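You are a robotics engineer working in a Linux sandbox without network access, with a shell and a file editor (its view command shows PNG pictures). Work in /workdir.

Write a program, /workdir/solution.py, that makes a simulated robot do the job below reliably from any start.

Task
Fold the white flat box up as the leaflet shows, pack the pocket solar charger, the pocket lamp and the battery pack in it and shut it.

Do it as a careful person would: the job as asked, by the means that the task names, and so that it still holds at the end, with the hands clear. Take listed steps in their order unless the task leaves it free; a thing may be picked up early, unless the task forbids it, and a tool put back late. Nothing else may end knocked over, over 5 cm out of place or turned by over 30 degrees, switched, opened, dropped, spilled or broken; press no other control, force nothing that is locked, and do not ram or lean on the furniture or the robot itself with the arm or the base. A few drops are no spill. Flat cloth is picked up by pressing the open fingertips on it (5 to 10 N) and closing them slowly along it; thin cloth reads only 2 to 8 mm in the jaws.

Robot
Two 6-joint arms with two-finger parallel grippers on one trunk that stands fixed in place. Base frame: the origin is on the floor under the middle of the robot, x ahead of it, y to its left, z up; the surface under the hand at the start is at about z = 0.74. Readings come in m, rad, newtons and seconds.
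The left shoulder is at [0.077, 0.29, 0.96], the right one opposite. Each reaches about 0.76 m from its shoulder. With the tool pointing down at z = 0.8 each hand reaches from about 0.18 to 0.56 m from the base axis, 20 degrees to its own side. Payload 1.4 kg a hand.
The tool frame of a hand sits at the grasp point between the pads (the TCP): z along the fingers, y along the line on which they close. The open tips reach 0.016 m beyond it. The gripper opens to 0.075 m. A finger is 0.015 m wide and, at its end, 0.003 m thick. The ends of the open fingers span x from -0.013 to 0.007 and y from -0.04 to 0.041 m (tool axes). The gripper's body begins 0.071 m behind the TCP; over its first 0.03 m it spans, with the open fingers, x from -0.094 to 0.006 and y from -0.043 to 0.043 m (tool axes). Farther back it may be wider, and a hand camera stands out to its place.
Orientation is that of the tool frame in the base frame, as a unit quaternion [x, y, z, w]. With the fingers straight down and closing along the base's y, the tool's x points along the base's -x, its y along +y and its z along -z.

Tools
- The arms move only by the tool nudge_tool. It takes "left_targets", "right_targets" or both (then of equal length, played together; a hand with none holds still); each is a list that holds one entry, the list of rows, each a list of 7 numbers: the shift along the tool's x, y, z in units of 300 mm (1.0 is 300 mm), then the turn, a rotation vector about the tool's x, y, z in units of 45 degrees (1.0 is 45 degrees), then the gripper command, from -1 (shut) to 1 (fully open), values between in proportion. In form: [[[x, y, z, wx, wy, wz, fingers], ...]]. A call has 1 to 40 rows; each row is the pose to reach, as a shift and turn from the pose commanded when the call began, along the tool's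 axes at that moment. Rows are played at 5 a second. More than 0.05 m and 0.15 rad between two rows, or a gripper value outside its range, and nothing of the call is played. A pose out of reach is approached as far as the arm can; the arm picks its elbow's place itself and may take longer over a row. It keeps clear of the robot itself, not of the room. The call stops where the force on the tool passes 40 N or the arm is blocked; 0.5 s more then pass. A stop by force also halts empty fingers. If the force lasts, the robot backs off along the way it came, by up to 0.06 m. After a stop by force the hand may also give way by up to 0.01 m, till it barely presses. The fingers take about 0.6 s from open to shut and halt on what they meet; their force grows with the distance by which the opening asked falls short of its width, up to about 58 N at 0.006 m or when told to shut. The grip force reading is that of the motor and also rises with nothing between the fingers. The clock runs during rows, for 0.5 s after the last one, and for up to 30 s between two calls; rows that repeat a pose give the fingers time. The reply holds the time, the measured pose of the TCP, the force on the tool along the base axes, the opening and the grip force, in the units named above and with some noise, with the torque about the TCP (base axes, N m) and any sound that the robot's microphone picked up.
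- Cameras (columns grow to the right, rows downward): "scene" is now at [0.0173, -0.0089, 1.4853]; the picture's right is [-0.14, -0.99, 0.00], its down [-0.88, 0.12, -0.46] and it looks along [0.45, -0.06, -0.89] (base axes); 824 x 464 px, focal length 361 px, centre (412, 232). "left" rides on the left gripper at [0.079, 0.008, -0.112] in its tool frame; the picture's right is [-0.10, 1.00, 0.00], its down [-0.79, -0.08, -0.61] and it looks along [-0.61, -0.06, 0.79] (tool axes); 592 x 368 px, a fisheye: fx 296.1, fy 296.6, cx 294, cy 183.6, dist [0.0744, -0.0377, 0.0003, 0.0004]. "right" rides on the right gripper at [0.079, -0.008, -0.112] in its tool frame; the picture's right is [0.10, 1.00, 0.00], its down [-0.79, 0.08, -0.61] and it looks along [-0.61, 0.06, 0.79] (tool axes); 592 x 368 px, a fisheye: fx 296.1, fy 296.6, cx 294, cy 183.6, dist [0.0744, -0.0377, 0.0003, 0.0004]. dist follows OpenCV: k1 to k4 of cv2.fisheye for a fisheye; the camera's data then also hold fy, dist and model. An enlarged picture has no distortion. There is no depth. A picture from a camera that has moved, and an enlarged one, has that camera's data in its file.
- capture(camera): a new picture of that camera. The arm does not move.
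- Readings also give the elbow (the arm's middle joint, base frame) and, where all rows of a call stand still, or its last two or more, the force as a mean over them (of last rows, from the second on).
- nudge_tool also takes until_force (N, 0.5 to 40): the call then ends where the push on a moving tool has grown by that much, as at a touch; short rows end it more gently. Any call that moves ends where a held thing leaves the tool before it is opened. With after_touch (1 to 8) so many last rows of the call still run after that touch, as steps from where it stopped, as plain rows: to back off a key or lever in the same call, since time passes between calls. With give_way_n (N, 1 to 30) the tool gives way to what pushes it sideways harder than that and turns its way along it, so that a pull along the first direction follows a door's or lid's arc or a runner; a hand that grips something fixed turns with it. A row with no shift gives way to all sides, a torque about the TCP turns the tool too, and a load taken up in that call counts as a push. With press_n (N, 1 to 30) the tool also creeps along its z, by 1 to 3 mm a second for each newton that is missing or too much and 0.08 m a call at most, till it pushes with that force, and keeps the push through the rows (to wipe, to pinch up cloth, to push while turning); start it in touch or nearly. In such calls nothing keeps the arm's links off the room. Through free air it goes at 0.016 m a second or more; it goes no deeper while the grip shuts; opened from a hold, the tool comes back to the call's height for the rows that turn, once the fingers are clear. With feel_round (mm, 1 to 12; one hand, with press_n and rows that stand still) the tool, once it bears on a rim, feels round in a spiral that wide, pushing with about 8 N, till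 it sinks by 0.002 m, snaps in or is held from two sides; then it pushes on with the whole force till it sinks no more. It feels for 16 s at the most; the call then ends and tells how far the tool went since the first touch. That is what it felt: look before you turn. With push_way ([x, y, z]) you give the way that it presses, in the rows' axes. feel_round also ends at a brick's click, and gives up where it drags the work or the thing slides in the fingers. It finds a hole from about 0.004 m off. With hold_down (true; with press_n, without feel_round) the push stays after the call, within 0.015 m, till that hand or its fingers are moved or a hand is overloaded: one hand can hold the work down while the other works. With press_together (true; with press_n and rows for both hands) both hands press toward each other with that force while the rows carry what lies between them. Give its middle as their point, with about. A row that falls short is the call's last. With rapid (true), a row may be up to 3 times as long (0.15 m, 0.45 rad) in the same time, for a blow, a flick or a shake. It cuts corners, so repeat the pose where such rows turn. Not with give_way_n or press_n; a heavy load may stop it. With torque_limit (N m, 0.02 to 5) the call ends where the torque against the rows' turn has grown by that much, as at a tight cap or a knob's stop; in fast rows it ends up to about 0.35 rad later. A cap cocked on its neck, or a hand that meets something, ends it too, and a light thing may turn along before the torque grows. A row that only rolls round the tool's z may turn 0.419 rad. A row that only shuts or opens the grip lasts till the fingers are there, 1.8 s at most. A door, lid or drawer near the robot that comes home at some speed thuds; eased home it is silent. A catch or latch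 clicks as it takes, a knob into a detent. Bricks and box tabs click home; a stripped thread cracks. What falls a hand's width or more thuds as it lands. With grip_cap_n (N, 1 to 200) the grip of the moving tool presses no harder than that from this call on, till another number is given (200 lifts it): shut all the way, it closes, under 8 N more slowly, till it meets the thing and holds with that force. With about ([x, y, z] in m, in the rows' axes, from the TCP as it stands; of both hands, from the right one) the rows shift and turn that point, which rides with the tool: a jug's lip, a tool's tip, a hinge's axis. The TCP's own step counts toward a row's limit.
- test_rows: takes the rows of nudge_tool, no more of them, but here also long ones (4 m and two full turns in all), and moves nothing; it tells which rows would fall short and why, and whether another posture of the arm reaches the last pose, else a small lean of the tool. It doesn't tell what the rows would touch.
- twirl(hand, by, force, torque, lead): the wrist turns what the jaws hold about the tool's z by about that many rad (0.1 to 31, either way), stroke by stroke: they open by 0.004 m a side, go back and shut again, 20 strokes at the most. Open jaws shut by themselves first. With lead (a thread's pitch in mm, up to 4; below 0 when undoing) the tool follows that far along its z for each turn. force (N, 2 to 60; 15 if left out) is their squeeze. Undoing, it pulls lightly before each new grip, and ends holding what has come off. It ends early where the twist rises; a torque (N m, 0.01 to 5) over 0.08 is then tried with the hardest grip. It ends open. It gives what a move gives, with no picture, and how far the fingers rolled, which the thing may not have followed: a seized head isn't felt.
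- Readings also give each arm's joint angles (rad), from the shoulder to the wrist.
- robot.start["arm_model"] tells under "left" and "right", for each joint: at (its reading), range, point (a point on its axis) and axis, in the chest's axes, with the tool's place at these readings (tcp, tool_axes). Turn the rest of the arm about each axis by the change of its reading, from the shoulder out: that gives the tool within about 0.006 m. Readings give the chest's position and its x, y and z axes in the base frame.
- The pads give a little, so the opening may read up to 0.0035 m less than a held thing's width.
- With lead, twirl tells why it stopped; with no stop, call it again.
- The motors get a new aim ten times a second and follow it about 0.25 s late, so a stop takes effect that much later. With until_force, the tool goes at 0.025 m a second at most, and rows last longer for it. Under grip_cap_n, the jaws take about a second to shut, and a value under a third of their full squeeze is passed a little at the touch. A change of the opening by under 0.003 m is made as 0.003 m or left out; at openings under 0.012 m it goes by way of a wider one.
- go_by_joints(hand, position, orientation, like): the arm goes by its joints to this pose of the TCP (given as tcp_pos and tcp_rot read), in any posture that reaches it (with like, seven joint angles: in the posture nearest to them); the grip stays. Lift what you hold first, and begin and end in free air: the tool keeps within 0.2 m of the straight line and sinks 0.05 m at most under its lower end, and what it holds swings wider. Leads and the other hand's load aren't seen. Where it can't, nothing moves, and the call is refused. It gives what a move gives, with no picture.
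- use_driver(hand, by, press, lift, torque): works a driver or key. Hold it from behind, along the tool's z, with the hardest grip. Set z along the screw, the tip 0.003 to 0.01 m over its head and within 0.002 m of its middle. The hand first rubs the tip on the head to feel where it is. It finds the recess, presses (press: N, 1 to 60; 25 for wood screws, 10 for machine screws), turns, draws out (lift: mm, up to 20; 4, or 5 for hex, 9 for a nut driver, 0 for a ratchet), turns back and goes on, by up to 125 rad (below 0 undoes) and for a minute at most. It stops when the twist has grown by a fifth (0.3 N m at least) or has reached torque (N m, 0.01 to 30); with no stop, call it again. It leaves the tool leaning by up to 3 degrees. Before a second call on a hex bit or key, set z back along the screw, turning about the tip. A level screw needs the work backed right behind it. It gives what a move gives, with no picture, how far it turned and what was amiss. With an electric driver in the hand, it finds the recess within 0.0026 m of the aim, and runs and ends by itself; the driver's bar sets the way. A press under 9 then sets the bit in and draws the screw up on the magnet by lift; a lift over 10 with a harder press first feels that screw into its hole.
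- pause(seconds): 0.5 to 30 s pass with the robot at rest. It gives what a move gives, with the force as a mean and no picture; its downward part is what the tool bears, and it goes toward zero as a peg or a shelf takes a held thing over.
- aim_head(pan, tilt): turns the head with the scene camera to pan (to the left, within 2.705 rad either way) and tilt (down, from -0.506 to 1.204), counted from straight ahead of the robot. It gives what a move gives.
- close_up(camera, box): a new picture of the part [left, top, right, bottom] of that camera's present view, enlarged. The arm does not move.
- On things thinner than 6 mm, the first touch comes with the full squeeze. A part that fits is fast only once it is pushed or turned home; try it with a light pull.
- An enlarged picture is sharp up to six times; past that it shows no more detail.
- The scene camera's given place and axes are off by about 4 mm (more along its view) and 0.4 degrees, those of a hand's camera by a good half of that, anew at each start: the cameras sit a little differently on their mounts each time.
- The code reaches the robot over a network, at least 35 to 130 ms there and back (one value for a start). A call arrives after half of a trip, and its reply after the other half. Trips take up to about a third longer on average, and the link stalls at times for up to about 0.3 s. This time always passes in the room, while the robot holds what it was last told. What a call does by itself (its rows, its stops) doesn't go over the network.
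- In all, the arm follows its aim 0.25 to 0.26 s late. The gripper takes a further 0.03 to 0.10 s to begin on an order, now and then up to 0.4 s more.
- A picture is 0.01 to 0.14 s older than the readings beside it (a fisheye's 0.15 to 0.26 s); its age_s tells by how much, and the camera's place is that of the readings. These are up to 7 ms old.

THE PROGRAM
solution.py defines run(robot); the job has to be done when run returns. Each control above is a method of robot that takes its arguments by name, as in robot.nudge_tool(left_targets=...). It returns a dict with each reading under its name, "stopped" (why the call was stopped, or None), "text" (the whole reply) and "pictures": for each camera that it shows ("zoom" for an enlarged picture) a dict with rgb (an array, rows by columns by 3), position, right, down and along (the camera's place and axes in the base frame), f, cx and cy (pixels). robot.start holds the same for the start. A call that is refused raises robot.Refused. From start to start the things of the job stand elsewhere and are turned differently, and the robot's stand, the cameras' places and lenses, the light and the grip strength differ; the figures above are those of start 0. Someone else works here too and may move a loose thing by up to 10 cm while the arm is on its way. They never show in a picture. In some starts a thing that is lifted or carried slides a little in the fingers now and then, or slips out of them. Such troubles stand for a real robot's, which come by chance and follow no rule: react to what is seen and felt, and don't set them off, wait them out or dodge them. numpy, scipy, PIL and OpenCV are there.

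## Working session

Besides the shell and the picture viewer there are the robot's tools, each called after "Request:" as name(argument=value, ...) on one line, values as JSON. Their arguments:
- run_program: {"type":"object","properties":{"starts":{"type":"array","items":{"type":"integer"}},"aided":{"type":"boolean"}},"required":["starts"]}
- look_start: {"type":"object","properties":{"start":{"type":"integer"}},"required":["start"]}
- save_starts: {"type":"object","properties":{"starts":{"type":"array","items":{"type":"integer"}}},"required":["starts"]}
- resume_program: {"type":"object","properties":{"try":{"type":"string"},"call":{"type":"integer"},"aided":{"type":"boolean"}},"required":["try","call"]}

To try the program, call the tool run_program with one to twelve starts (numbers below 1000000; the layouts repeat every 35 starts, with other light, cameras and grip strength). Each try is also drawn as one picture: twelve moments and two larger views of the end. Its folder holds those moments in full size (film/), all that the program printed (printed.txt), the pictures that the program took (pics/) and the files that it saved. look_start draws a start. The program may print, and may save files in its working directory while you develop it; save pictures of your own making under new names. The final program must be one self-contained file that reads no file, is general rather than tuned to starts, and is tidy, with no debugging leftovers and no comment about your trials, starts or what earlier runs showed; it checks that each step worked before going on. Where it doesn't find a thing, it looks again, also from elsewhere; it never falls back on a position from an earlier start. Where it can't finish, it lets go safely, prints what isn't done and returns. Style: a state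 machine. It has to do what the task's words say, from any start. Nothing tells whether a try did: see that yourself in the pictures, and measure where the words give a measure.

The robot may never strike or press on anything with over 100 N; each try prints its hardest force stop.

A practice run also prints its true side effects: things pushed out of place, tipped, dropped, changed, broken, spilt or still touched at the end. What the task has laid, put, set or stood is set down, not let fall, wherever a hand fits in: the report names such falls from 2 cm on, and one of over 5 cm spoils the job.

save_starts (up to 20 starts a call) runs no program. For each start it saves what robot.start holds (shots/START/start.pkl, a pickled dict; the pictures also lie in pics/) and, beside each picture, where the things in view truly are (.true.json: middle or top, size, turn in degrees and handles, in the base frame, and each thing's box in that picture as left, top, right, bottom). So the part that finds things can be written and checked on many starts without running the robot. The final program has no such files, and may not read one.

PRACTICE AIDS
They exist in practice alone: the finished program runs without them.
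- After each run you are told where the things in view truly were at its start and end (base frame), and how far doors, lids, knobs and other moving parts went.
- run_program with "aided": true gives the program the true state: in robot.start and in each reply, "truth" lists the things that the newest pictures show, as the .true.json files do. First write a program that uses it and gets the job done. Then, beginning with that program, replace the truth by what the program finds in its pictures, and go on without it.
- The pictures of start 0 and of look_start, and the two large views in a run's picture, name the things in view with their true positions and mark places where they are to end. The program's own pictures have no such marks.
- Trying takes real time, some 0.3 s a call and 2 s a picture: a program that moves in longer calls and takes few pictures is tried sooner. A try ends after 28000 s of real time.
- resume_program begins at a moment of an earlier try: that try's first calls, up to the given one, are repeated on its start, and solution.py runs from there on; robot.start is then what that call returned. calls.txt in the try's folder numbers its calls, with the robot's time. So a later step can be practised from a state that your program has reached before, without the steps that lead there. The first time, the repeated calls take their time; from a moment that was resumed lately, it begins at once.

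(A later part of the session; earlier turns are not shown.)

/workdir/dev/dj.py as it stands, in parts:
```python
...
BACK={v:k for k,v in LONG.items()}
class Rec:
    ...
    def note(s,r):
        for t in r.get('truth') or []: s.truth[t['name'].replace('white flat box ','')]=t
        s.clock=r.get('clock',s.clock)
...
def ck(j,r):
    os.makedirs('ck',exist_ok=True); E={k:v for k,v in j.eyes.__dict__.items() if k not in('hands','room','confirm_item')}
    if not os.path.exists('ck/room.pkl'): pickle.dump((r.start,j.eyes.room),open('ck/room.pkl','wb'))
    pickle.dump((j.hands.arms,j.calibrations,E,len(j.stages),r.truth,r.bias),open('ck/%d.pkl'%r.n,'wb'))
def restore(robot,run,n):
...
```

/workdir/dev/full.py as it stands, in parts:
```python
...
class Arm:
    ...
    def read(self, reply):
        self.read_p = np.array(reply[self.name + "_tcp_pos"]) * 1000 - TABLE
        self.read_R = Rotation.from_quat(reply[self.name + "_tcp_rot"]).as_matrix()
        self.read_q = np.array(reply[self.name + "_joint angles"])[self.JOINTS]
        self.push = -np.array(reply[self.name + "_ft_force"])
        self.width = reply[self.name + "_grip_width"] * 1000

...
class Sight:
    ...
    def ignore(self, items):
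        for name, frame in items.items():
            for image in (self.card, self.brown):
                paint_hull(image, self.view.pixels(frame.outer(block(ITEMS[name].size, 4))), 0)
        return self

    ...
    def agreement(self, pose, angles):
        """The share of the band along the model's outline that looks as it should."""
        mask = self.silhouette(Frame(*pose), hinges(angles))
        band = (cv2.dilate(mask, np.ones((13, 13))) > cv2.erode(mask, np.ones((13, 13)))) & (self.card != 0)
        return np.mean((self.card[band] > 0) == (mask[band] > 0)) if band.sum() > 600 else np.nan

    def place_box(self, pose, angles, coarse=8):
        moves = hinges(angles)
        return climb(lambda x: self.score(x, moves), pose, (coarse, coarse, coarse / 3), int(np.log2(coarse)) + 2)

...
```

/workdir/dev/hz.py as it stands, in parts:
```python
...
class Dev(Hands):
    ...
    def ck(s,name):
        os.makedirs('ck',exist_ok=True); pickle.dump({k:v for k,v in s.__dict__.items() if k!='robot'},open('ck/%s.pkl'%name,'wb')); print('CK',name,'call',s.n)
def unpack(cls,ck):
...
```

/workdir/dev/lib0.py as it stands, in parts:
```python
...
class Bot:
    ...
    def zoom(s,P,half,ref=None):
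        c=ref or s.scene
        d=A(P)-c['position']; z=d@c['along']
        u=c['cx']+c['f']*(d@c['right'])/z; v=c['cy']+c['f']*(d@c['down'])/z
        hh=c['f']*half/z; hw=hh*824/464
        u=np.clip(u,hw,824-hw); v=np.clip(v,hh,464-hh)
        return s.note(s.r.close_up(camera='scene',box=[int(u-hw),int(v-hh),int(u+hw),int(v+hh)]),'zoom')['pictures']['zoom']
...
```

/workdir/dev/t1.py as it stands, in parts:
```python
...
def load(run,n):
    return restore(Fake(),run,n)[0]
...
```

```bash
cd /workdir; cat parts/30_plan.py; cat dev/t1.py; tail -5 runs/176_start176/calls.txt; cat runs/176_start176/pics/548_zoom.json; ls runs/176_start176/ck | tr '\n' ' '
```

```text
# ---------------------------------------------------------------------------------------------------- the planning

def solid(points, radii=0):
    """Balls as rows of x, y, z and radius."""
    return np.c_[points, np.broadcast_to(radii, len(points))]


class Task:
    """A skill given to one hand, with the poses that stand for it when places are compared."""

    def __init__(self, beats, worker, grip=None):
        self.beats, self.worker, self.grip, self.failures = beats, worker, grip, 0
        self.hands = (worker, OTHER[worker])
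        self.poses, self.pairs = ([], []), set()
        last, index = [Way(), Way()], [None, None]
        for beat in beats:
            for i in range(max(map(len, beat.ways))):
                for role, ways in enumerate(beat.ways):
                    if i < len(ways):
                        last[role] = follow(last[role], ways[i])
                        index[role] = self.keep(role, last[role])
                if None not in index:
                    self.pairs.add(tuple(index))
            if beat.leave:
                index[0 if beat.ways[0] else 1] = None
        self.balls = np.concatenate([solid(Arm.hand(*way[:3]), Arm.RADII[:Arm.HAND]) for way in sum(self.poses, [])])

    def keep(self, role, way):
        for i, known in enumerate(self.poses[role]):
            if np.linalg.norm(known.p - way.p) < 14 and np.trace(known.R.T @ way.R) > 1 + 2 * cosd(7):
                if np.linalg.norm(way.force) > np.linalg.norm(known.force):
                    self.poses[role][i] = known._replace(force=way.force)
                return i
        self.poses[role].append(way)
        return len(self.poses[role]) - 1

    def gap_to(self, places, points):
        """For many places: the least room between the hands and some points."""
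        return (KDTree(points).query(placed(np.atleast_2d(places), self.balls[:, :3]))[0] - self.balls[:, 3]).min(1)

    def low_balls(self, frame):
        low = self.balls[self.balls[:, 2] - self.balls[:, 3] < 26]
        return solid(frame.outer(low[:, :3]), low[:, 3])

    def ease(self, arms, room, places, least=0):
        """For many places: the degrees left to the joints' limits, or less where room is short. Rough under least."""
        ease, alive, spin = np.full(len(places), 20.0), np.arange(len(places)), spins(places)

        def tip(way):
            return spin[alive] @ way.p + places[alive] * (1, 1, 0), spin[alive] @ way.R

        def joints(role, way):
            return arms[self.hands[role]].posture(*tip(way))[1]

        def figure(role, way):
            arm, pose = arms[self.hands[role]], tip(way)
            return arm.balls(*pose, way.gap, arm.posture(*pose)[2])

        def elbow_room(role, way):
            balls = figure(role, way)
            space = room.clearance(balls, np.linalg.norm(way.force))
            return (np.minimum(space, lookup(room.inside, balls[:, :2]).min(1) - 3) if way.force[2] < -2.5 else space) / 2

        def between_arms(a, b):
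            return apart(figure(0, self.poses[0][a]), figure(1, self.poses[1][b])) / 2 - 3

        everyone = [(role, way) for role in (0, 1) for way in self.poses[role]]
        for test, cases in ((joints, [case for k in range(4) for case in everyone[k::4]]), (elbow_room, everyone),
                            (between_arms, self.pairs)):
            for case in cases:
                if len(alive):
                    ease[alive] = np.minimum(ease[alive], test(*case))
                    alive = alive[ease[alive] > least]
        return ease - 4 * self.failures


def tasks_of(skills):
    return [Task(beats, hand) for beats in skills for hand in HANDS]


def grip_tasks(grips):
    return [Task(grip.take + grip.let, hand, grip) for grip in grips for hand in HANDS]


@functools.lru_cache(None)
def lifts(name, tilts=(0, 15, 30), headings=(0, 180), skews=(None,)):
    return grip_tasks([item_grip(ITEMS[name].size, *how) for how in itertools.product(tilts, headings, skews)])


def box_grips(angles):
    """The ways to hold the box in its present shape. A raised lid is in the way of all."""
    if angles["back wall"] > 55:
        return []
    standing = [side for side, name in SIDES.items() if angles[name + " side"] > 68]
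    flat = [side for side, name in SIDES.items() if angles[name + " side"] < 14]
    return side_grips(standing) + ear_grips(flat) + (front_grips() if angles["front wall"] > 80 else [])


def grid(*axes):
    return np.stack(np.meshgrid(*axes, indexing="ij"), -1).astype(float)


def swept(shapes, balls=()):
    """The distance of each cell of the plan from some outlines and balls."""
    mask = empty_plan()
    for shape in shapes:
        paint_hull(mask, cells(shape), 1)
    for ball in balls:
        cv2.circle(mask, tuple(np.int32(cells(ball[:3]).round()).tolist()), int(round(ball[3] / CELL)), 1, -1)
    return distance_from(mask)


class Planner:
    """Chooses skills, places for the box with the hauls that lead there, and places for things in the way."""

    ENOUGH, GOOD = 1.5, 5
    TAKE, STEP_SERVED, THING_IN_THE_WAY = 9, 22, 25
    SHIFT_GRIPS = (((0, 15, 30, -15, 42), (0, 180)), ((36, 46, 53), (0, 180), (0, -14, 14)),
                   ((46, 53), (0, 180), (-27, 27)), ((36, 44, 50, 52, 54), (90, 270), (0, -2, 2)))

    def __init__(self, arms, eyes):
        self.arms, self.eyes, self.room = arms, eyes, eyes.room
        self.stuck, self.cornered = set(), False

    def ease(self, task, places, least=0):
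        return task.ease(self.arms, self.room, np.atleast_2d(places), least)

    def best_ease(self, tasks, places):
        ease = np.zeros(len(places))
        for task in tasks:
            poor = np.flatnonzero(ease < 2 * self.GOOD)
            if len(poor):
                ease[poor] = np.maximum(ease[poor], self.ease(task, places[poor], self.GOOD - 2))
        return ease

    def things(self):
        """The outlines of the things that still lie on the table."""
        return {name: frame.outer(block(ITEMS[name].size)) for name, frame in self.eyes.items.items()
                if not self.eyes.in_tray(frame) and not self.eyes.on_lid(frame)}

    def touched(self, task, frame):
        return [name for name, points in self.things().items() if task.gap_to(frame.pose, points)[0] < 5]

    def pick(self, tasks, frame):
        """The best of some tasks at one place, or None. A box that can no longer be hauled leaves little choice."""
        least = self.ENOUGH if box_grips(self.eyes.angles) else -15
        rated = [(ease, self.touched(task, frame), task) for task in tasks for ease in self.ease(task, frame.pose, least)
                 if ease > least]
        rated = [(min(ease, 14) + ease / 10 - 7 * len(names), task) for ease, names, task in rated
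                 if self.stuck.isdisjoint(names)]
        return max(rated, key=lambda r: r[0])[1] if rated else None

    def margins(self, places):
        """How far the box keeps from other things and from the platform, and its middle from the table's edge."""
        points = placed(places, footprint(self.eyes.angles))
        middle = placed(places, [(u, v, 0) for u in (-20, 95) for v in (-55, 55)])
        return np.stack([self.room.distance(points).min(1) - 16, points[..., 0].min(1) - 175,
                         lookup(self.room.inside, middle).min(1) - 15], -1)

    def crowding(self, places, margin, names=ITEMS):
        """How many of some things lie within a margin of the box."""
        middle = Frame(450, -200, 0)
        near = swept([middle.outer(outline) for outline in outlines(self.eyes.angles).values()]) < margin
        count, spin = np.zeros(len(places)), spins(places)
        for points in [points for name, points in self.things().items() if name in names]:
            count += lookup(near, middle.outer((points[::2] - (places * (1, 1, 0))[:, None]) @ spin)).any(1)
        return count

    def haul_costs(self, mesh, start, grips):
        """Seconds to each place of a mesh, and the way back from it. Layer 0 is the box let go, the others held."""
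        places, size = mesh.reshape(-1, 3), mesh[..., 0].size
        margins = self.margins(places)
        allowed = np.flatnonzero((margins >= np.minimum(margins[start] - 3, 0)).all(1))
        toll, index = np.zeros(size), np.arange(size).reshape(mesh.shape[:3])
        toll[allowed] = (3 * self.crowding(places[allowed], 10) + 40 * self.crowding(places[allowed], 10, self.stuck)
                         - np.minimum(margins[allowed], 0).sum(1) / 10)
        edges = [([start], [start], [1])]
        for layer, task in enumerate(grips, 1):
            ease = np.zeros(size)
            ease[allowed] = self.ease(task, places[allowed])
            held = np.flatnonzero(ease > self.ENOUGH)
            strain = np.maximum(2 * self.GOOD - ease, 0)
            if not len(held):
                continue
            touches = task.gap_to(places[held], np.concatenate([[up(-99)], *self.things().values()])) < 5
            cost = self.TAKE + strain[held] + self.THING_IN_THE_WAY * touches + max(task.grip.slant() - 30, 0)
            edges.append((held, held + layer * size, cost))
            for shift in list(itertools.product((-1, 0, 1), repeat=3))[:13]:
                beside = np.roll(index, shift, (0, 1, 2)).ravel()[held]
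                ok = (ease[beside] > self.ENOUGH) & (abs(places[beside] - places[held])[:, :2].max(1) < 21)
                a, b = held[ok], beside[ok]
                cost = np.linalg.norm(vec(0.2, 0.2, 0.35) * shift) + (toll + strain / 10)[[a, b]].mean(0)
                edges.append((a + layer * size, b + layer * size, cost))
        a, b, cost = map(np.concatenate, zip(*edges))
        graph = sparse.csr_matrix((cost, (a, b)), shape=[size * (len(grips) + 1)] * 2)
        cost, back = dijkstra(graph, directed=False, indices=start, return_predecessors=True)
        return cost[:size] - np.minimum(margins, 0).sum(1), back

    def hauls(self, stages):
        """Hauls to a place that serves the first stage, and as many of the next as pays. Gives them and the tasks.

        A stage is a list of steps in free order, and a step a list of tasks to choose from.
        """
        pose, grips = self.eyes.box.pose, grip_tasks(box_grips(self.eyes.angles))
        mesh = grid(np.arange(220, 640, 20) + (pose[0] + 10) % 20 - 10, np.arange(-460, 260, 20) + (pose[1] + 10) % 20 - 10,
                    np.arange(-180, 180, 10) + (pose[2] + 180) % 10)
        places = mesh.reshape(-1, 3)
        start = np.linalg.norm(places - pose, axis=1).argmin()
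        cost, back = self.haul_costs(mesh, start, grips)
        cost[start] = np.inf
        alive = np.flatnonzero(np.isfinite(cost))
        for margin, names in ((30, ITEMS), (30, self.stuck), (70, self.stuck), (110, self.stuck), (150, self.stuck)):
            cost[alive] += self.THING_IN_THE_WAY * self.crowding(places[alive], margin, names)
        worth = np.full(len(places), -np.inf)
        for k, stage in enumerate(stages):
            eases = np.array([self.best_ease(tasks, places[alive]) for tasks in stage])
            served = eases > self.GOOD - 2
            gain = (served * (self.STEP_SERVED / len(stage) ** 0.5 - 2.5 * np.maximum(2 * self.GOOD - eases, 0))).sum(0)
            worth[alive] = worth[alive] + gain if k else np.where(served.any(0), gain - cost[alive], -np.inf)
            alive = alive[served.all(0)]
            if not len(alive):
                break
        if not np.isfinite(worth.max()):
            self.cornered = True
            raise Trouble("no place for the box is within reach")
        nodes = [worth.argmax()]
        while nodes[0] != start:
            nodes.insert(0, back[nodes[0]])
        legs = [(grips[layer - 1], places[np.array(list(leg)) % len(places)])
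                for layer, leg in itertools.groupby(nodes, lambda node: node // len(places)) if layer]
        end = Frame(*places[nodes[-1]])
        return legs, [task for stage in stages[:2] for tasks in stage for task in [self.pick(tasks, end)] if task]

    def sweep(self, legs, tasks, frame):
        """The distance of each cell from what some hauls, and then some tasks, pass over."""
        frames = [frame] + [Frame(*pose) for _, path in legs for pose in fine_path(path)]
        balls = [task.low_balls(Frame(*path[end])) for task, path in legs for end in (0, -1)]
        balls += [task.low_balls(frames[-1]) for task in tasks]
        shapes = [f.outer(outline) for f in frames for outline in outlines(self.eyes.angles).values()]
        return swept(shapes, np.concatenate(balls) if balls else ())

    def in_the_way(self, legs, tasks):
        """The things that the first of some hauls, or else the first of some tasks, would touch."""
        there = self.sweep([], [], self.eyes.box)
        if not legs:
            return (self.touched(tasks[0], self.eyes.box)
                    + [name for name, points in self.things().items() if lookup(there, points).min() == 0]
                    + [name for name, frame in self.eyes.items.items() if self.eyes.on_lid(frame)])
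        task, path = legs[0]
        passed, end = self.sweep(legs[:1], [], self.eyes.box), self.sweep([], [], Frame(*path[-1]))
        return [name for name, points in self.things().items()
                if lookup(passed, points).min() < min(9, lookup(there, points).min() - 2) or lookup(end, points).min() < 15
                or name in self.touched(task, self.eyes.box)]

    def clutter(self, name):
        """Points on the other things and on the box's raised panels."""
        card = self.eyes.box.outer(footprint(self.eyes.angles))
        return np.concatenate([card[card[:, 2] > 8]] + [frame.outer(block(ITEMS[other].size))
                                                        for other, frame in self.eyes.items.items() if other != name])

    def takes(self, name, tasks):
        """Those of some grips that can take a thing where it lies, each with its ease."""
        frame, clutter = self.eyes.items[name], self.clutter(name)
        rated = [(min(self.ease(task, frame.pose)[0], 2 * task.gap_to(frame.pose, clutter)[0] + 8), task) for task in tasks]
        return [(ease, task) for ease, task in rated if ease >= self.ENOUGH]

    def far_things(self):
        """The things that lie where neither hand could lift them."""
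        return [name for name in self.things()
                if all(self.ease(task, self.eyes.items[name].pose)[0] < self.ENOUGH + 1 for task in lifts(name))]

    def freedom(self, name, places):
        """For many places: the room to spare for a thing that is to lie on the table, in view and clear of all else."""
        others = swept([self.eyes.box.outer(o) for o in outlines(self.eyes.angles).values()]
                       + [points for n, points in self.things().items() if n != name])
        points = placed(places, block(ITEMS[name].size))
        return np.min([lookup(self.room.inside, points) - 26, lookup(self.room.in_view, points) - 12,
                       self.room.distance(points) - 25, lookup(others, points) - 24], 0).min(1)

    def handiness(self, name, places):
        """For many places: the ease with which a thing would be lifted there."""
        handy, clutter = np.zeros(len(places)), self.clutter(name)
        for task in lifts(name):
            ease = self.ease(task, places) - task.grip.slant() / 10
            better = np.flatnonzero(ease > np.minimum(handy, 8) + 0.5)
            better = better[task.gap_to(places[better], clutter) > 6] if len(better) else better
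            handy[better] = ease[better]
        return handy

    def places_aside(self, name, keep_clear):
        """Handy places on the table where a thing would be out of the way, and what each is worth."""
        places = grid(np.arange(220, 700, 20), np.arange(-640, 340, 20), np.arange(-180, 180, 30)).reshape(-1, 3)
        places = places[self.freedom(name, places) > 0]
        clear = lookup(keep_clear, placed(places, block(ITEMS[name].size))).min(1)
        handy = self.handiness(name, places)
        far = np.linalg.norm(places[:, :2] - self.eyes.items[name].pose[:2], axis=1)
        worth = (np.minimum(clear, 60) + 5 * np.minimum(handy, 8) - far / 20
                 + np.minimum(np.linalg.norm(places[:, :2] - (420, -40), axis=1), 400) / 5)
        usable = (handy > 2) & (clear > 16)
        return places[usable], worth[usable]

    def shift(self, name, legs, tasks):
        """A grip and a better place for a thing, or None. Where the table has no room it rides on the hauled lid."""
        box, clutter = self.eyes.box, self.clutter(name)
        choices = [self.places_aside(name, self.sweep(legs, tasks, box))]
        if legs and name in self.things():
            seat = box.outer((115, 1.25 * ITEMS[name].slot, 0))
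            choices.append((seat + vec(up(0), up(180)) + up(box.pose[2]), 0))
        for (places, worth), grips in itertools.product(choices, self.SHIFT_GRIPS):
            takes, ratings = self.takes(name, lifts(name, *grips)) if len(places) else [], []
            for ease, task in takes:
                ease = np.minimum(self.ease(task, places), ease)
                possible = (ease > self.ENOUGH) & (task.gap_to(places, clutter) > 3)
                ratings.append(np.where(possible, worth + 3 * np.minimum(ease, 8) - task.grip.slant() / 3, -np.inf))
            if np.isfinite(ratings).any():
                take, place = np.unravel_index(np.argmax(ratings), np.shape(ratings))
                return takes[take][1], Frame(*places[place])
        self.stuck.add(name)


def fine_path(path):
    """The poses of a haul, with its corners rounded and at most five degrees between them."""
    path = np.c_[path[:, :2], np.degrees(np.unwrap(np.radians(path[:, 2])))]
    middles = (path[:-1] + path[1:]) / 2
    corners = (middles[:-1] + 2 * path[1:-1] + middles[1:]) / 4
    return np.array([path[0], *(pose for pair in zip(middles, [*corners, path[-1]]) for pose in pair)])
from dj import *
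import re,glob
class Fake:
    Refused=Exception; start={}
def load(run,n):
    return restore(Fake(),run,n)[0]
def leads(j,task):
    out=[]
    for role,ways in enumerate(task.poses):
        a=j.hands.arms[task.hands[role]]; m=(0,0)
        for w in j.eyes.box.ways(ways):
            if np.linalg.norm(w.force)>3:
                q=a.solve(w.p,w.R,a.posture(w.p,w.R)[0])[0]; at,R,points,axes=a.chain(q)
                lead=np.cross(axes,at+R@TIP-points)@w.force/a.STIFFNESS
                m=max(m,(round(np.linalg.norm(a.chain(q+lead)[0]-at)),round(np.linalg.norm(w.force))))
        out.append(m)
    return out
if __name__=='__main__':
  for f in sorted(glob.glob('/workdir/runs/1[5-7]*/trace.txt')):
    run=f.split('/')[-2]
    if not os.path.exists('/workdir/runs/%s/ck/room.pkl'%run) or not any(k in run for k in ('167_','173_','start161','start207')): continue
    o=[]
    for m in re.finditer(r'== (\w+)/([lr])\d+ #(\d+) t\d+ \[.*\] (\d+)',open(f).read()):
        try: j=load(run,int(m.group(3)))
        except Exception as e: continue
        steps=[s for st in make_stages() for s in st if ''.join(w[0] for w in s.name.split()[-2:] if w!='the')==m.group(1) and not s.item]
        T=steps[0].tasks(j.planner)
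        if int(m.group(4))<len(T): o.append('%s%s%s'%(m.group(1),m.group(4),str(leads(j,T[int(m.group(4))])).replace(' ','')))
    print(run,*o)
  far=footprint({**FLAT,'left side':82,'left front ear':-12,'left back ear':-12}); far=far[far[:,2]>8]
  far=np.array([(u,100+z*0.14,z) for u in range(-110,106,5) for z in (15,30,45)])
  for heading,holder in ((0,0),(0,-90),(0,90),(0,-45),(180,90),(180,-90),(180,180)):
    print(heading,holder,[round(float((KDTree(far).query(b)[0]-Arm.RADII[:13]).min())) for tilt in (12,24,36) for b in [Arm.hand(vec(-30,55,3),ry(tilt*cosd(heading))@rx(-22)@tool(holder),0)]])
503 1045.0 s nudge_tool
504 1047.5 s pause
505 1049.5 s nudge_tool
506 1053.3 s nudge_tool
507 1053.4 s close_up
{"position": [0.0148, -0.0189, 1.485], "right": [-0.2968, -0.9549, 0.0], "down": [-0.8509, 0.2645, -0.454], "along": [0.4335, -0.1347, -0.891], "f": 1079.2, "cx": 582.1, "cy": 241.3, "age_s": 0.021}113.pkl 123.pkl 147.pkl 157.pkl 184.pkl 200.pkl 211.pkl 239.pkl 274.pkl 295.pkl 307.pkl 330.pkl 352.pkl 369.pkl 387.pkl 404.pkl 414.pkl 447.pkl 476.pkl 497.pkl 507.pkl 72.pkl 88.pkl room.pkl 
```

```bash
cd /workdir/dev; cat > lidset.py <<'E'
"""offline set of lid pictures"""
from t1 import *
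import json,cv2
def cases():
    for f in sorted(glob.glob('/workdir/runs/*/trace.txt')):
        run=f.split('/')[-2]; d='/workdir/runs/%s/'%run; txt=open(f).read()
        if int(run[:3])<143 or not os.path.exists(d+'ck/room.pkl'): continue
        calls=[int(l.split()[0]) for l in open(d+'calls.txt') if 'close_up' in l]; zooms=sorted(glob.glob(d+'pics/*zoom.png'),key=lambda s:int(s.split('/')[-1].split('_')[0]))
        m=dict(zip(calls[::-1],zooms[::-1])); before=None; first=None
        for l in txt.split('\n'):
            g=re.match(r'== \w+/\w+-?\d+ #(\d+)',l)
            if g: before=int(g.group(1)); first=None
            g=re.match(r'  agree #(\d+)',l)
            if g and l_prev.startswith('  ') and not l_prev.startswith('  agree') and first is None: first=int(g.group(1))
            g=re.match(r'  seen #(\d+).* lid\d',l)
            if g and before and os.path.exists(d+'ck/%d.pkl'%before) and os.path.exists(d+'ck/%s.pkl'%g.group(1)) and (first or int(g.group(1))) in m:
                yield run,before,int(g.group(1)),m[first or int(g.group(1))]
            l_prev=l
def picture(path):
    p={k:np.array(v) if isinstance(v,list) else v for k,v in json.load(open(path[:-3]+'json')).items()}; p['rgb']=cv2.imread(path)[...,::-1].copy(); return p
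def data():
    out=[]
    for run,a,b,path in cases():
        try: ja=load(run,a); jb=load(run,b)
        except Exception as e: print(run,'skip',repr(e)[:60]); continue
        arms,cal,E,ns,truth,bias=pickle.load(open('/workdir/runs/%s/ck/%d.pkl'%(run,b),'rb'))
        T={BACK[SHORT[k]] if SHORT[k] in BACK else None:t['now'] for k,t in truth.items() if k in SHORT} if 0 else {SHORT[k]:t['now'] for k,t in truth.items() if k in SHORT}
        if 'white flat box' not in truth: continue
        sight=jb.eyes.sight(picture(path)).ignore(ja.eyes.items)
        out.append((run,b,ja,sight,T,tf(truth['white flat box'])+bias,path))
    return out
if __name__=='__main__':
    for run,b,ja,sight,T,pose,path in data(): print(run,b,path[-13:],pose,{k:round(T[k]) for k in('bw','lid','lw','fl')})
E
python3 lidset.py
```

```text
143_start144 478 /537_zoom.png [425.5 -38.5  71.8] {'bw': 90, 'lid': 91, 'lw': 88, 'fl': 89}
152_start161 439 /489_zoom.png [447.  -53.   58.3] {'bw': 90, 'lid': 93, 'lw': 88, 'fl': 88}
153_start153 587 /644_zoom.png [388.  153.  -85.5] {'bw': 83, 'lid': 55, 'lw': 86, 'fl': 78}
153_start153 606 /663_zoom.png [387.  149.  -88.5] {'bw': 83, 'lid': 68, 'lw': 87, 'fl': 58}
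153_start153 625 /683_zoom.png [387.  142.  -92.5] {'bw': 84, 'lid': 69, 'lw': 87, 'fl': 56}
153_start153 644 /703_zoom.png [385.  136.  -96.5] {'bw': 84, 'lid': 69, 'lw': 87, 'fl': 54}
153_start207 496 /551_zoom.png [421.5   3.5  64.5] {'bw': 90, 'lid': 93, 'lw': 88, 'fl': 88}
160_start144 473 /527_zoom.png [425.5 -39.5  69.8] {'bw': 84, 'lid': 56, 'lw': 86, 'fl': 72}
160_start144 492 /547_zoom.png [425.5 -38.5  69.8] {'bw': 87, 'lid': 96, 'lw': 88, 'fl': 83}
161_start144 483 /540_zoom.png [425.5 -39.5  69.8] {'bw': 84, 'lid': 56, 'lw': 86, 'fl': 72}
161_start144 502 /559_zoom.png [425.5 -38.5  69.8] {'bw': 88, 'lid': 92, 'lw': 87, 'fl': 88}
162_start144 492 /549_zoom.png [427.5 -43.5  69.8] {'bw': 84, 'lid': 62, 'lw': 86, 'fl': 78}
162_start144 511 /569_zoom.png [429.5 -47.5  69.8] {'bw': 80, 'lid': 60, 'lw': 86, 'fl': 78}
163_start144 492 /549_zoom.png [426.5 -37.5  70.8] {'bw': 83, 'lid': 68, 'lw': 86, 'fl': 52}
163_start144 511 /569_zoom.png [429.5 -32.5  73.8] {'bw': 84, 'lid': 69, 'lw': 86, 'fl': 51}
164_start144 492 /549_zoom.png [425.5 -38.5  69.8] {'bw': 90, 'lid': 94, 'lw': 88, 'fl': 86}
165_start144 492 /549_zoom.png [425.5 -38.5  69.8] {'bw': 90, 'lid': 93, 'lw': 88, 'fl': 87}
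166_start144 492 /549_zoom.png [425.5 -39.5  69.8] {'bw': 89, 'lid': 94, 'lw': 88, 'fl': 86}
167_start159 439 /490_zoom.png [381.5  -7.5  58.7] {'bw': 90, 'lid': 69, 'lw': 87, 'fl': 72}
167_start159 458 /510_zoom.png [381.5  -7.5  58.7] {'bw': 90, 'lid': 91, 'lw': 88, 'fl': 90}
176_start175 470 /508_zoom.png [353.5  48.5 -57.2] {'bw': 50, 'lid': 35, 'lw': 61, 'fl': 74}
176_start175 499 /551_zoom.png [353.5  51.5 -57.2] {'bw': 90, 'lid': 67, 'lw': 88, 'fl': 71}
176_start175 518 /570_zoom.png [353.5  51.5 -57.2] {'bw': 90, 'lid': 93, 'lw': 88, 'fl': 87}
176_start176 447 /498_zoom.png [359.  -67.   52.5] {'bw': 51, 'lid': 37, 'lw': 61, 'fl': 72}
176_start176 476 /528_zoom.png [358.  -67.   51.5] {'bw': 90, 'lid': 70, 'lw': 88, 'fl': 71}
176_start176 497 /548_zoom.png [367.  -55.   59.5] {'bw': 90, 'lid': 82, 'lw': 88, 'fl': 51}
176_start176 507 /560_zoom.png [367.  -55.   59.5] {'bw': 90, 'lid': 83, 'lw': 88, 'fl': 49}
176_start178 551 /600_zoom.png [387.  -81.  -70.3] {'bw': 88, 'lid': 49, 'lw': 84, 'fl': 74}
176_start178 570 /620_zoom.png [387.  -81.  -70.3] {'bw': 88, 'lid': 92, 'lw': 87, 'fl': 88}
```

```bash
cd /workdir/dev; cat > t2.py <<'E'
from lidset import *
import sys
def lid(back, top, wings, flap): return {"back wall": back, "lid": top, "left wing": wings, "right wing": wings, "flap": flap}
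H=[(90,92,87,88),(88,80,87,98),(90,82,87,50),(90,75,87,66),(90,69,87,73),(84,68,87,54),(84,58,86,75),(88,49,85,75),(51,36,61,74),(73,31,50,76),(60,10,55,76),(25,0,55,78)]
for run,b,ja,sight,T,pose,path in data():
    E=ja.eyes; G=[{**E.angles,**lid(*h)} for h in H]
    fits=[sight.place_box(E.box.pose,g) for g in G]; s=np.array([f[1] for f in fits]); k=s.argmax()
    print(run,b,[round(T[k]) for k in('bw','lid','fl')],H[k],(s-s.max()).round(-1).astype(int)[:9],(fits[k][0]-pose).round(),'%.2f'%sight.agreement(fits[k][0],G[k]))
E
time python3 t2.py
```

```text
143_start144 478 [90, 91, 89] (90, 92, 87, 88) [     0   -310  -2280  -1280   -930  -2080  -2420  -2070 -13360] [ 0. -0.  0.] 0.96
152_start161 439 [90, 93, 88] (90, 92, 87, 88) [     0   -370  -2050   -430   -590  -1910  -2410  -1980 -14060] [2. 0. 0.] 0.96
153_start153 587 [83, 55, 78] (84, 58, 86, 75) [-2000 -1700 -3380 -2320 -1780 -2550     0  -200 -8400] [ 0. -4. -1.] 0.91
153_start153 606 [83, 68, 58] (84, 68, 87, 54) [-3540 -3260 -1960 -2050 -1720     0 -1850 -1870 -6220] [-1. -3. -1.] 0.95
153_start153 625 [84, 69, 56] (84, 68, 87, 54) [-3810 -3470 -2170 -2240 -1930     0 -2100 -2110 -5870] [-1. -2. -0.] 0.97
153_start153 644 [84, 69, 54] (84, 68, 87, 54) [-4020 -3650 -2490 -2440 -2020     0 -2130 -2130 -5270] [-1. -2. -1.] 0.96
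153_start207 496 [90, 93, 88] (90, 92, 87, 88) [     0   -120  -1400   -280   -440  -1510  -1960  -1650 -16000] [-2. -0. -0.] 0.95
160_start144 473 [84, 56, 72] (84, 58, 86, 75) [ -2660  -2000  -3130  -1730  -1600   -590      0   -530 -13850] [1. 0. 0.] 0.94
160_start144 492 [87, 96, 83] (88, 80, 87, 98) [   -20      0  -1460   -690   -620  -1180  -1640  -1750 -13220] [ 0. -0. -0.] 0.91
161_start144 483 [84, 56, 72] (84, 58, 86, 75) [ -2620  -1990  -3210  -1770  -1680   -610      0   -630 -14540] [ 1. -0.  0.] 0.95
161_start144 502 [88, 92, 88] (90, 92, 87, 88) [     0    -10  -1670   -840   -620  -1320  -1750  -1750 -13370] [ 1. -0. -0.] 0.92
162_start144 492 [84, 62, 78] (84, 58, 86, 75) [ -2380  -1710  -2530  -1210  -1420   -260      0   -960 -12380] [ 1.  0. -0.] 0.91
162_start144 511 [80, 60, 78] (84, 58, 86, 75) [ -2570  -1950  -2220  -1320  -1570   -480      0   -670 -12910] [2. 2. 1.] 0.85
163_start144 492 [83, 68, 52] (84, 68, 87, 54) [ -2310  -1750  -2730  -1350  -1320      0   -640  -1570 -12760] [2. 0. 0.] 0.96
163_start144 511 [84, 69, 51] (84, 68, 87, 54) [ -2630  -1950  -3420  -1290  -1360      0   -820  -1870 -11910] [2. 0. 0.] 0.95
164_start144 492 [90, 94, 86] (90, 92, 87, 88) [     0   -300  -1960  -1180   -730  -1860  -2300  -2040 -13890] [ 0. -1. -0.] 0.96
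165_start144 492 [90, 93, 87] (90, 92, 87, 88) [     0   -320  -2010  -1230   -780  -1940  -2350  -2060 -13960] [ 0. -1. -0.] 0.97
166_start144 492 [89, 94, 86] (88, 80, 87, 98) [     0      0  -1620   -840   -570  -1490  -1910  -1750 -13540] [ 0. -1. -1.] 0.93
167_start159 439 [90, 69, 72] (90, 69, 87, 73) [  -500   -430  -1940   -400      0  -1100  -1540  -1130 -16510] [0. 0. 0.] 0.98
167_start159 458 [90, 91, 90] (90, 92, 87, 88) [     0   -360  -1550   -470   -490  -1620  -1970  -1640 -16130] [0. 0. 0.] 0.97
176_start175 470 [50, 35, 74] (51, 36, 61, 74) [-15530 -15440 -13720 -15010 -15910 -15890 -16220 -16800      0] [ 1. -2.  1.] 0.90
176_start175 499 [90, 67, 71] (90, 69, 87, 73) [  -870   -470  -1980   -240      0   -240   -740  -1080 -12260] [2. 0. 1.] 0.92
176_start175 518 [90, 93, 87] (90, 92, 87, 88) [     0   -100  -2030   -950   -460  -1320  -1780  -1500 -12460] [ 2. -0.  1.] 0.97
176_start176 447 [51, 37, 72] (51, 36, 61, 74) [-17710 -17250 -15960 -17560 -17930 -17560 -17960 -18610      0] [ 0. -1.  1.] 0.96
176_start176 476 [90, 70, 71] (90, 69, 87, 73) [  -250   -160  -1670   -210      0   -980  -1360  -1020 -13470] [ 1. -2.  1.] 0.92
176_start176 497 [90, 82, 51] (90, 82, 87, 50) [ -1870  -1790      0  -1430  -2400  -2290  -2710  -3330 -11550] [ 1. -1. -0.] 0.94
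176_start176 507 [90, 83, 49] (90, 82, 87, 50) [ -630  -850     0  -500  -800 -1250 -1950 -2140 -3540] [  -6.  -12. -181.] 0.82
176_start178 551 [88, 49, 74] (88, 49, 85, 75) [ -1820  -1360  -2530  -1490  -1240   -940   -530      0 -18270] [ 2.  1. -0.] 0.98
176_start178 570 [88, 92, 88] (88, 80, 87, 98) [  -190      0   -980   -310   -560  -1020  -1410  -1320 -16630] [ 2.  0. -0.] 0.95
real	0m18.070s
user	0m17.667s
sys	0m0.538s
```

```bash
cd /workdir/dev; cat ed.py; cat sim.py; grep -n "least\|\.free\|lid_step\|tuck_flap" *.py | grep -v '^full.py' | head -20
```

```text
def path(f): return '/workdir/parts/'+f+('' if f.endswith('.py') else '.py')
def sub(f,a,b,n=1):
    s=open(path(f)).read(); assert s.count(a)==n,(f,a,s.count(a)); open(path(f),'w').write(s.replace(a,b))
def span(f,a,b,new):
    s=open(path(f)).read(); i=s.index(a); j=s.index(b,i) if b else len(s); open(path(f),'w').write(s[:i]+new+s[j:])
"""offline run of the job on a recorded survey, with perfect execution"""
from hz import *
import glob,time,re
class Replay:
    class Refused(Exception): pass
    def __init__(s,f): s.start,s.log=pickle.load(open(f,'rb')); s.i=0
    def __getattr__(s,name):
        def f(**kw):
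            if name=='close_up':
                L=[(sum(abs(a-b) for a,b in zip(k['box'],kw['box'])),i) for i,(n,k,r) in enumerate(s.log) if n==name and i>=s.i-2]; return s.log[min(L)[1]][2]
            if name=='nudge_tool' and s.log[s.i][0]!=name: return [r for n,k,r in s.log[:s.i] if n==name][-1]
            while s.log[s.i][0]!=name: s.i+=1
            s.i+=1; return s.log[s.i-1][2]
        return f
def logs():
    L={}
    for f in sorted(glob.glob('/workdir/runs/112*/log.pkl')+glob.glob('/workdir/runs/12[5-9]*/log.pkl')+glob.glob('/workdir/runs/14[4-9]*/log.pkl')): L.setdefault(int(re.search(r'start(\d+)',f).group(1))%35,f)
    for f in glob.glob('/workdir/runs/1[67][39]_*/log.pkl'): L[int(re.search(r'start(\d+)',f).group(1))]=f
    return dict(sorted(L.items()))
def surveyed(f):
    j=Job(Replay(f)); j.survey(); return j
def dryify(j,out):
    H,E=j.hands,j.eyes; H.rows=0; H.worst={}
    def move(ways,step=45):
        path={}
        for h,w in ways.items():
            if not w: continue
            a=H.arms[h]; cmds,st=a.plan(w,step); a.aim,a.q,a.heading=st; a.told=cmds[-1][:2]; a.gap=a.width=cmds[-1][2]
            a.read_p,a.read_R=a.chain(a.q)[:2]; a.read_q=a.q; path[h]=cmds
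        n=max(map(len,path.values())); S={}; H.rows+=n+3
        for h,a in H.arms.items():
            c=path.get(h) or [(*a.told,0)]; c=c+c[-1:]*(n-len(c)); R=np.array([x[1] for x in c]); p=np.array([x[0] for x in c])+R@TIP
            q,m,co=a.posture(p,R); S[h]=a.balls(p,R,40,co); x=(E.room.distance(S[h][:,:17])-Arm.RADII[:17]).min()
            if h in path and x<0: out.append('!room%s%.0f'%(h[0],x))
        d=apart(S['left'],S['right']).min()
        if d<0: out.append('!arms%.0f'%d)
    def settle(h): H.rows+=7
    def wait(t): H.rows+=5*t
    def play(beats,w,check=None):
        H.clicked=True; Hands.play(H,[Beat(*b.ways,b.step,b.settle,b.wait,None,b.leave,None if b.when is lagging else b.when) for b in beats],w)
        for b in beats:
            if b.jaws and b.jaws[0]>20: H.arms[w].width=b.jaws[0]+3
    def move2(ways,step=45):
        w={h:a.width for h,a in H.arms.items()}; g={h:a.gap for h,a in H.arms.items()}; move(ways,step)
        for h,a in H.arms.items():
            if a.gap==g[h]: a.width=w[h]
    H.move,H.settle,H.wait,H.play=move2,settle,wait,play
    def find_box(guesses,free):
        k=3 if 'lid' in free and E.angles['back wall']<14 else 0
        if free and isinstance(j.step,Pair) and j.planner.cornered and len(j.step.state(E.angles))==2: k=[0,2,3][j.step.tasks(j.planner).index(j.last_task)//24]
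        E.angles=guesses[k]
    E.find_box=find_box; E.spot=lambda *a:[]; E.confirm_box=lambda:None; E.confirm_item=lambda n,c:E.items[n]
    j.uncalibrated=[]
def simulate(f,verbose=False,noise=0):
    j=surveyed(f); out=[]; dryify(j,out); state=j.choose; t0=time.time(); j.trace=[]; rng=np.random.default_rng(noise)
    try:
        while state:
            name=state.__name__; box=j.eyes.box; items=dict(j.eyes.items)
            if name=='haul': out.append('H%s(%.0f,%.0f,%.0f)'%(j.task.worker[0],*j.path[-1]))
            if name in('shift','drag'): out.append('%s%s%d:%s(%.0f,%.0f)'%(name[0].upper(),j.task.worker[0],j.task.grip.slant(),j.item[0],*j.target.pose[:2]))
            if name in('fold','pack'): out.append('%s%.0f'%(''.join(w[0] for w in j.step.name.split()[-2:] if w!='the'),j.planner.ease(j.task,box.pose)[0]))
            if name in('haul','shift','drag','fold','pack'): j.trace.append((out[-1],box,dict(j.eyes.angles),items))
            j.last_task=j.task or getattr(j,'last_task',None)
            if verbose: print(name,out[-1:],round(time.time()-t0),flush=True)
            try: state=state()
            except Trouble as e:
                if name!='choose' or 'cornered' in out: raise
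                out.append('cornered')
            if name in('haul','fold'):
                if noise: j.eyes.box_lies_at(Frame(*(j.eyes.box.pose+rng.normal(0,(3,3,1.2)))))
        ok=all(s.done(j.eyes) for st in j.stages for s in st)
    except Trouble as e: out.append('TROUBLE in %s: %s'%(state.__name__,e)); ok=False
    j.trace.append(('end',j.eyes.box,j.eyes.angles,dict(j.eyes.items)))
    return j,'%s %.0fs cpu%.0f %s'%('ok' if ok else 'FAIL',j.hands.rows/5,time.time()-t0,' '.join(out))
def base(j):
    v=j.eyes.view(j.eyes.wide); R=j.eyes.room; im=sample(v.rgb,v.pixels(PLAN)).copy(); h=(R.space==0).sum(-1)*20
    im[R.taken]=im[R.taken]*0.4+np.stack([150+0*h,h*0.5,0*h],-1)[R.taken]; im[abs(R.inside)<6]=(0,255,0); return im
def film(j,name,k=2):
    b=base(j); ims=[]
    for tag,box,angles,items in j.trace:
        im=cv2.resize(b//2,None,fx=k,fy=k)
        for o in outlines(angles).values(): cv2.polylines(im,[np.int32(cells(box.outer(o))*k)],True,(255,255,255))
        for n,f in items.items(): paint_hull(im,cells(f.outer(block(ITEMS[n].size)))*k,tuple(255*c for c in ITEMS[n].colour))
        im=im[50*k:190*k,60*k:280*k][::-1,::-1].copy(); cv2.putText(im,tag,(2,14),0,0.5,(0,255,255)); ims.append(im)
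    while len(ims)%4: ims.append(ims[0]*0)
    cv2.imwrite(name,np.vstack([np.hstack(ims[i:i+4]) for i in range(0,len(ims),4)])[:,:,::-1])
def one(a):
    j,txt=simulate(logs()[a[0]],verbose=os.environ.get('V'),noise=a[1]); film(j,'/workdir/pics/plan%d.png'%a[0]); return '%d %s'%(a[0],txt)
if __name__=='__main__':
    from multiprocessing import Pool
    noise=int(os.environ.get('N',0)); cv2.setNumThreads(1)
    with Pool(2) as p:
        for t in p.imap(one,[(k,noise) for k in (list(map(int,sys.argv[1:])) or logs())]): print(t,flush=True)
cal2.py:3:from scipy.optimize import least_squares
cal2.py:18:            s=least_squares(f,np.zeros(18),loss='soft_l1'); r=s.fun[:-18].reshape(-1,6)
cal3.py:3:from scipy.optimize import least_squares
cal3.py:20:            s=least_squares(f,np.zeros(24),loss='soft_l1'); r=s.fun[:-24].reshape(-1,6)
rays2.py:3:from scipy.optimize import least_squares
```

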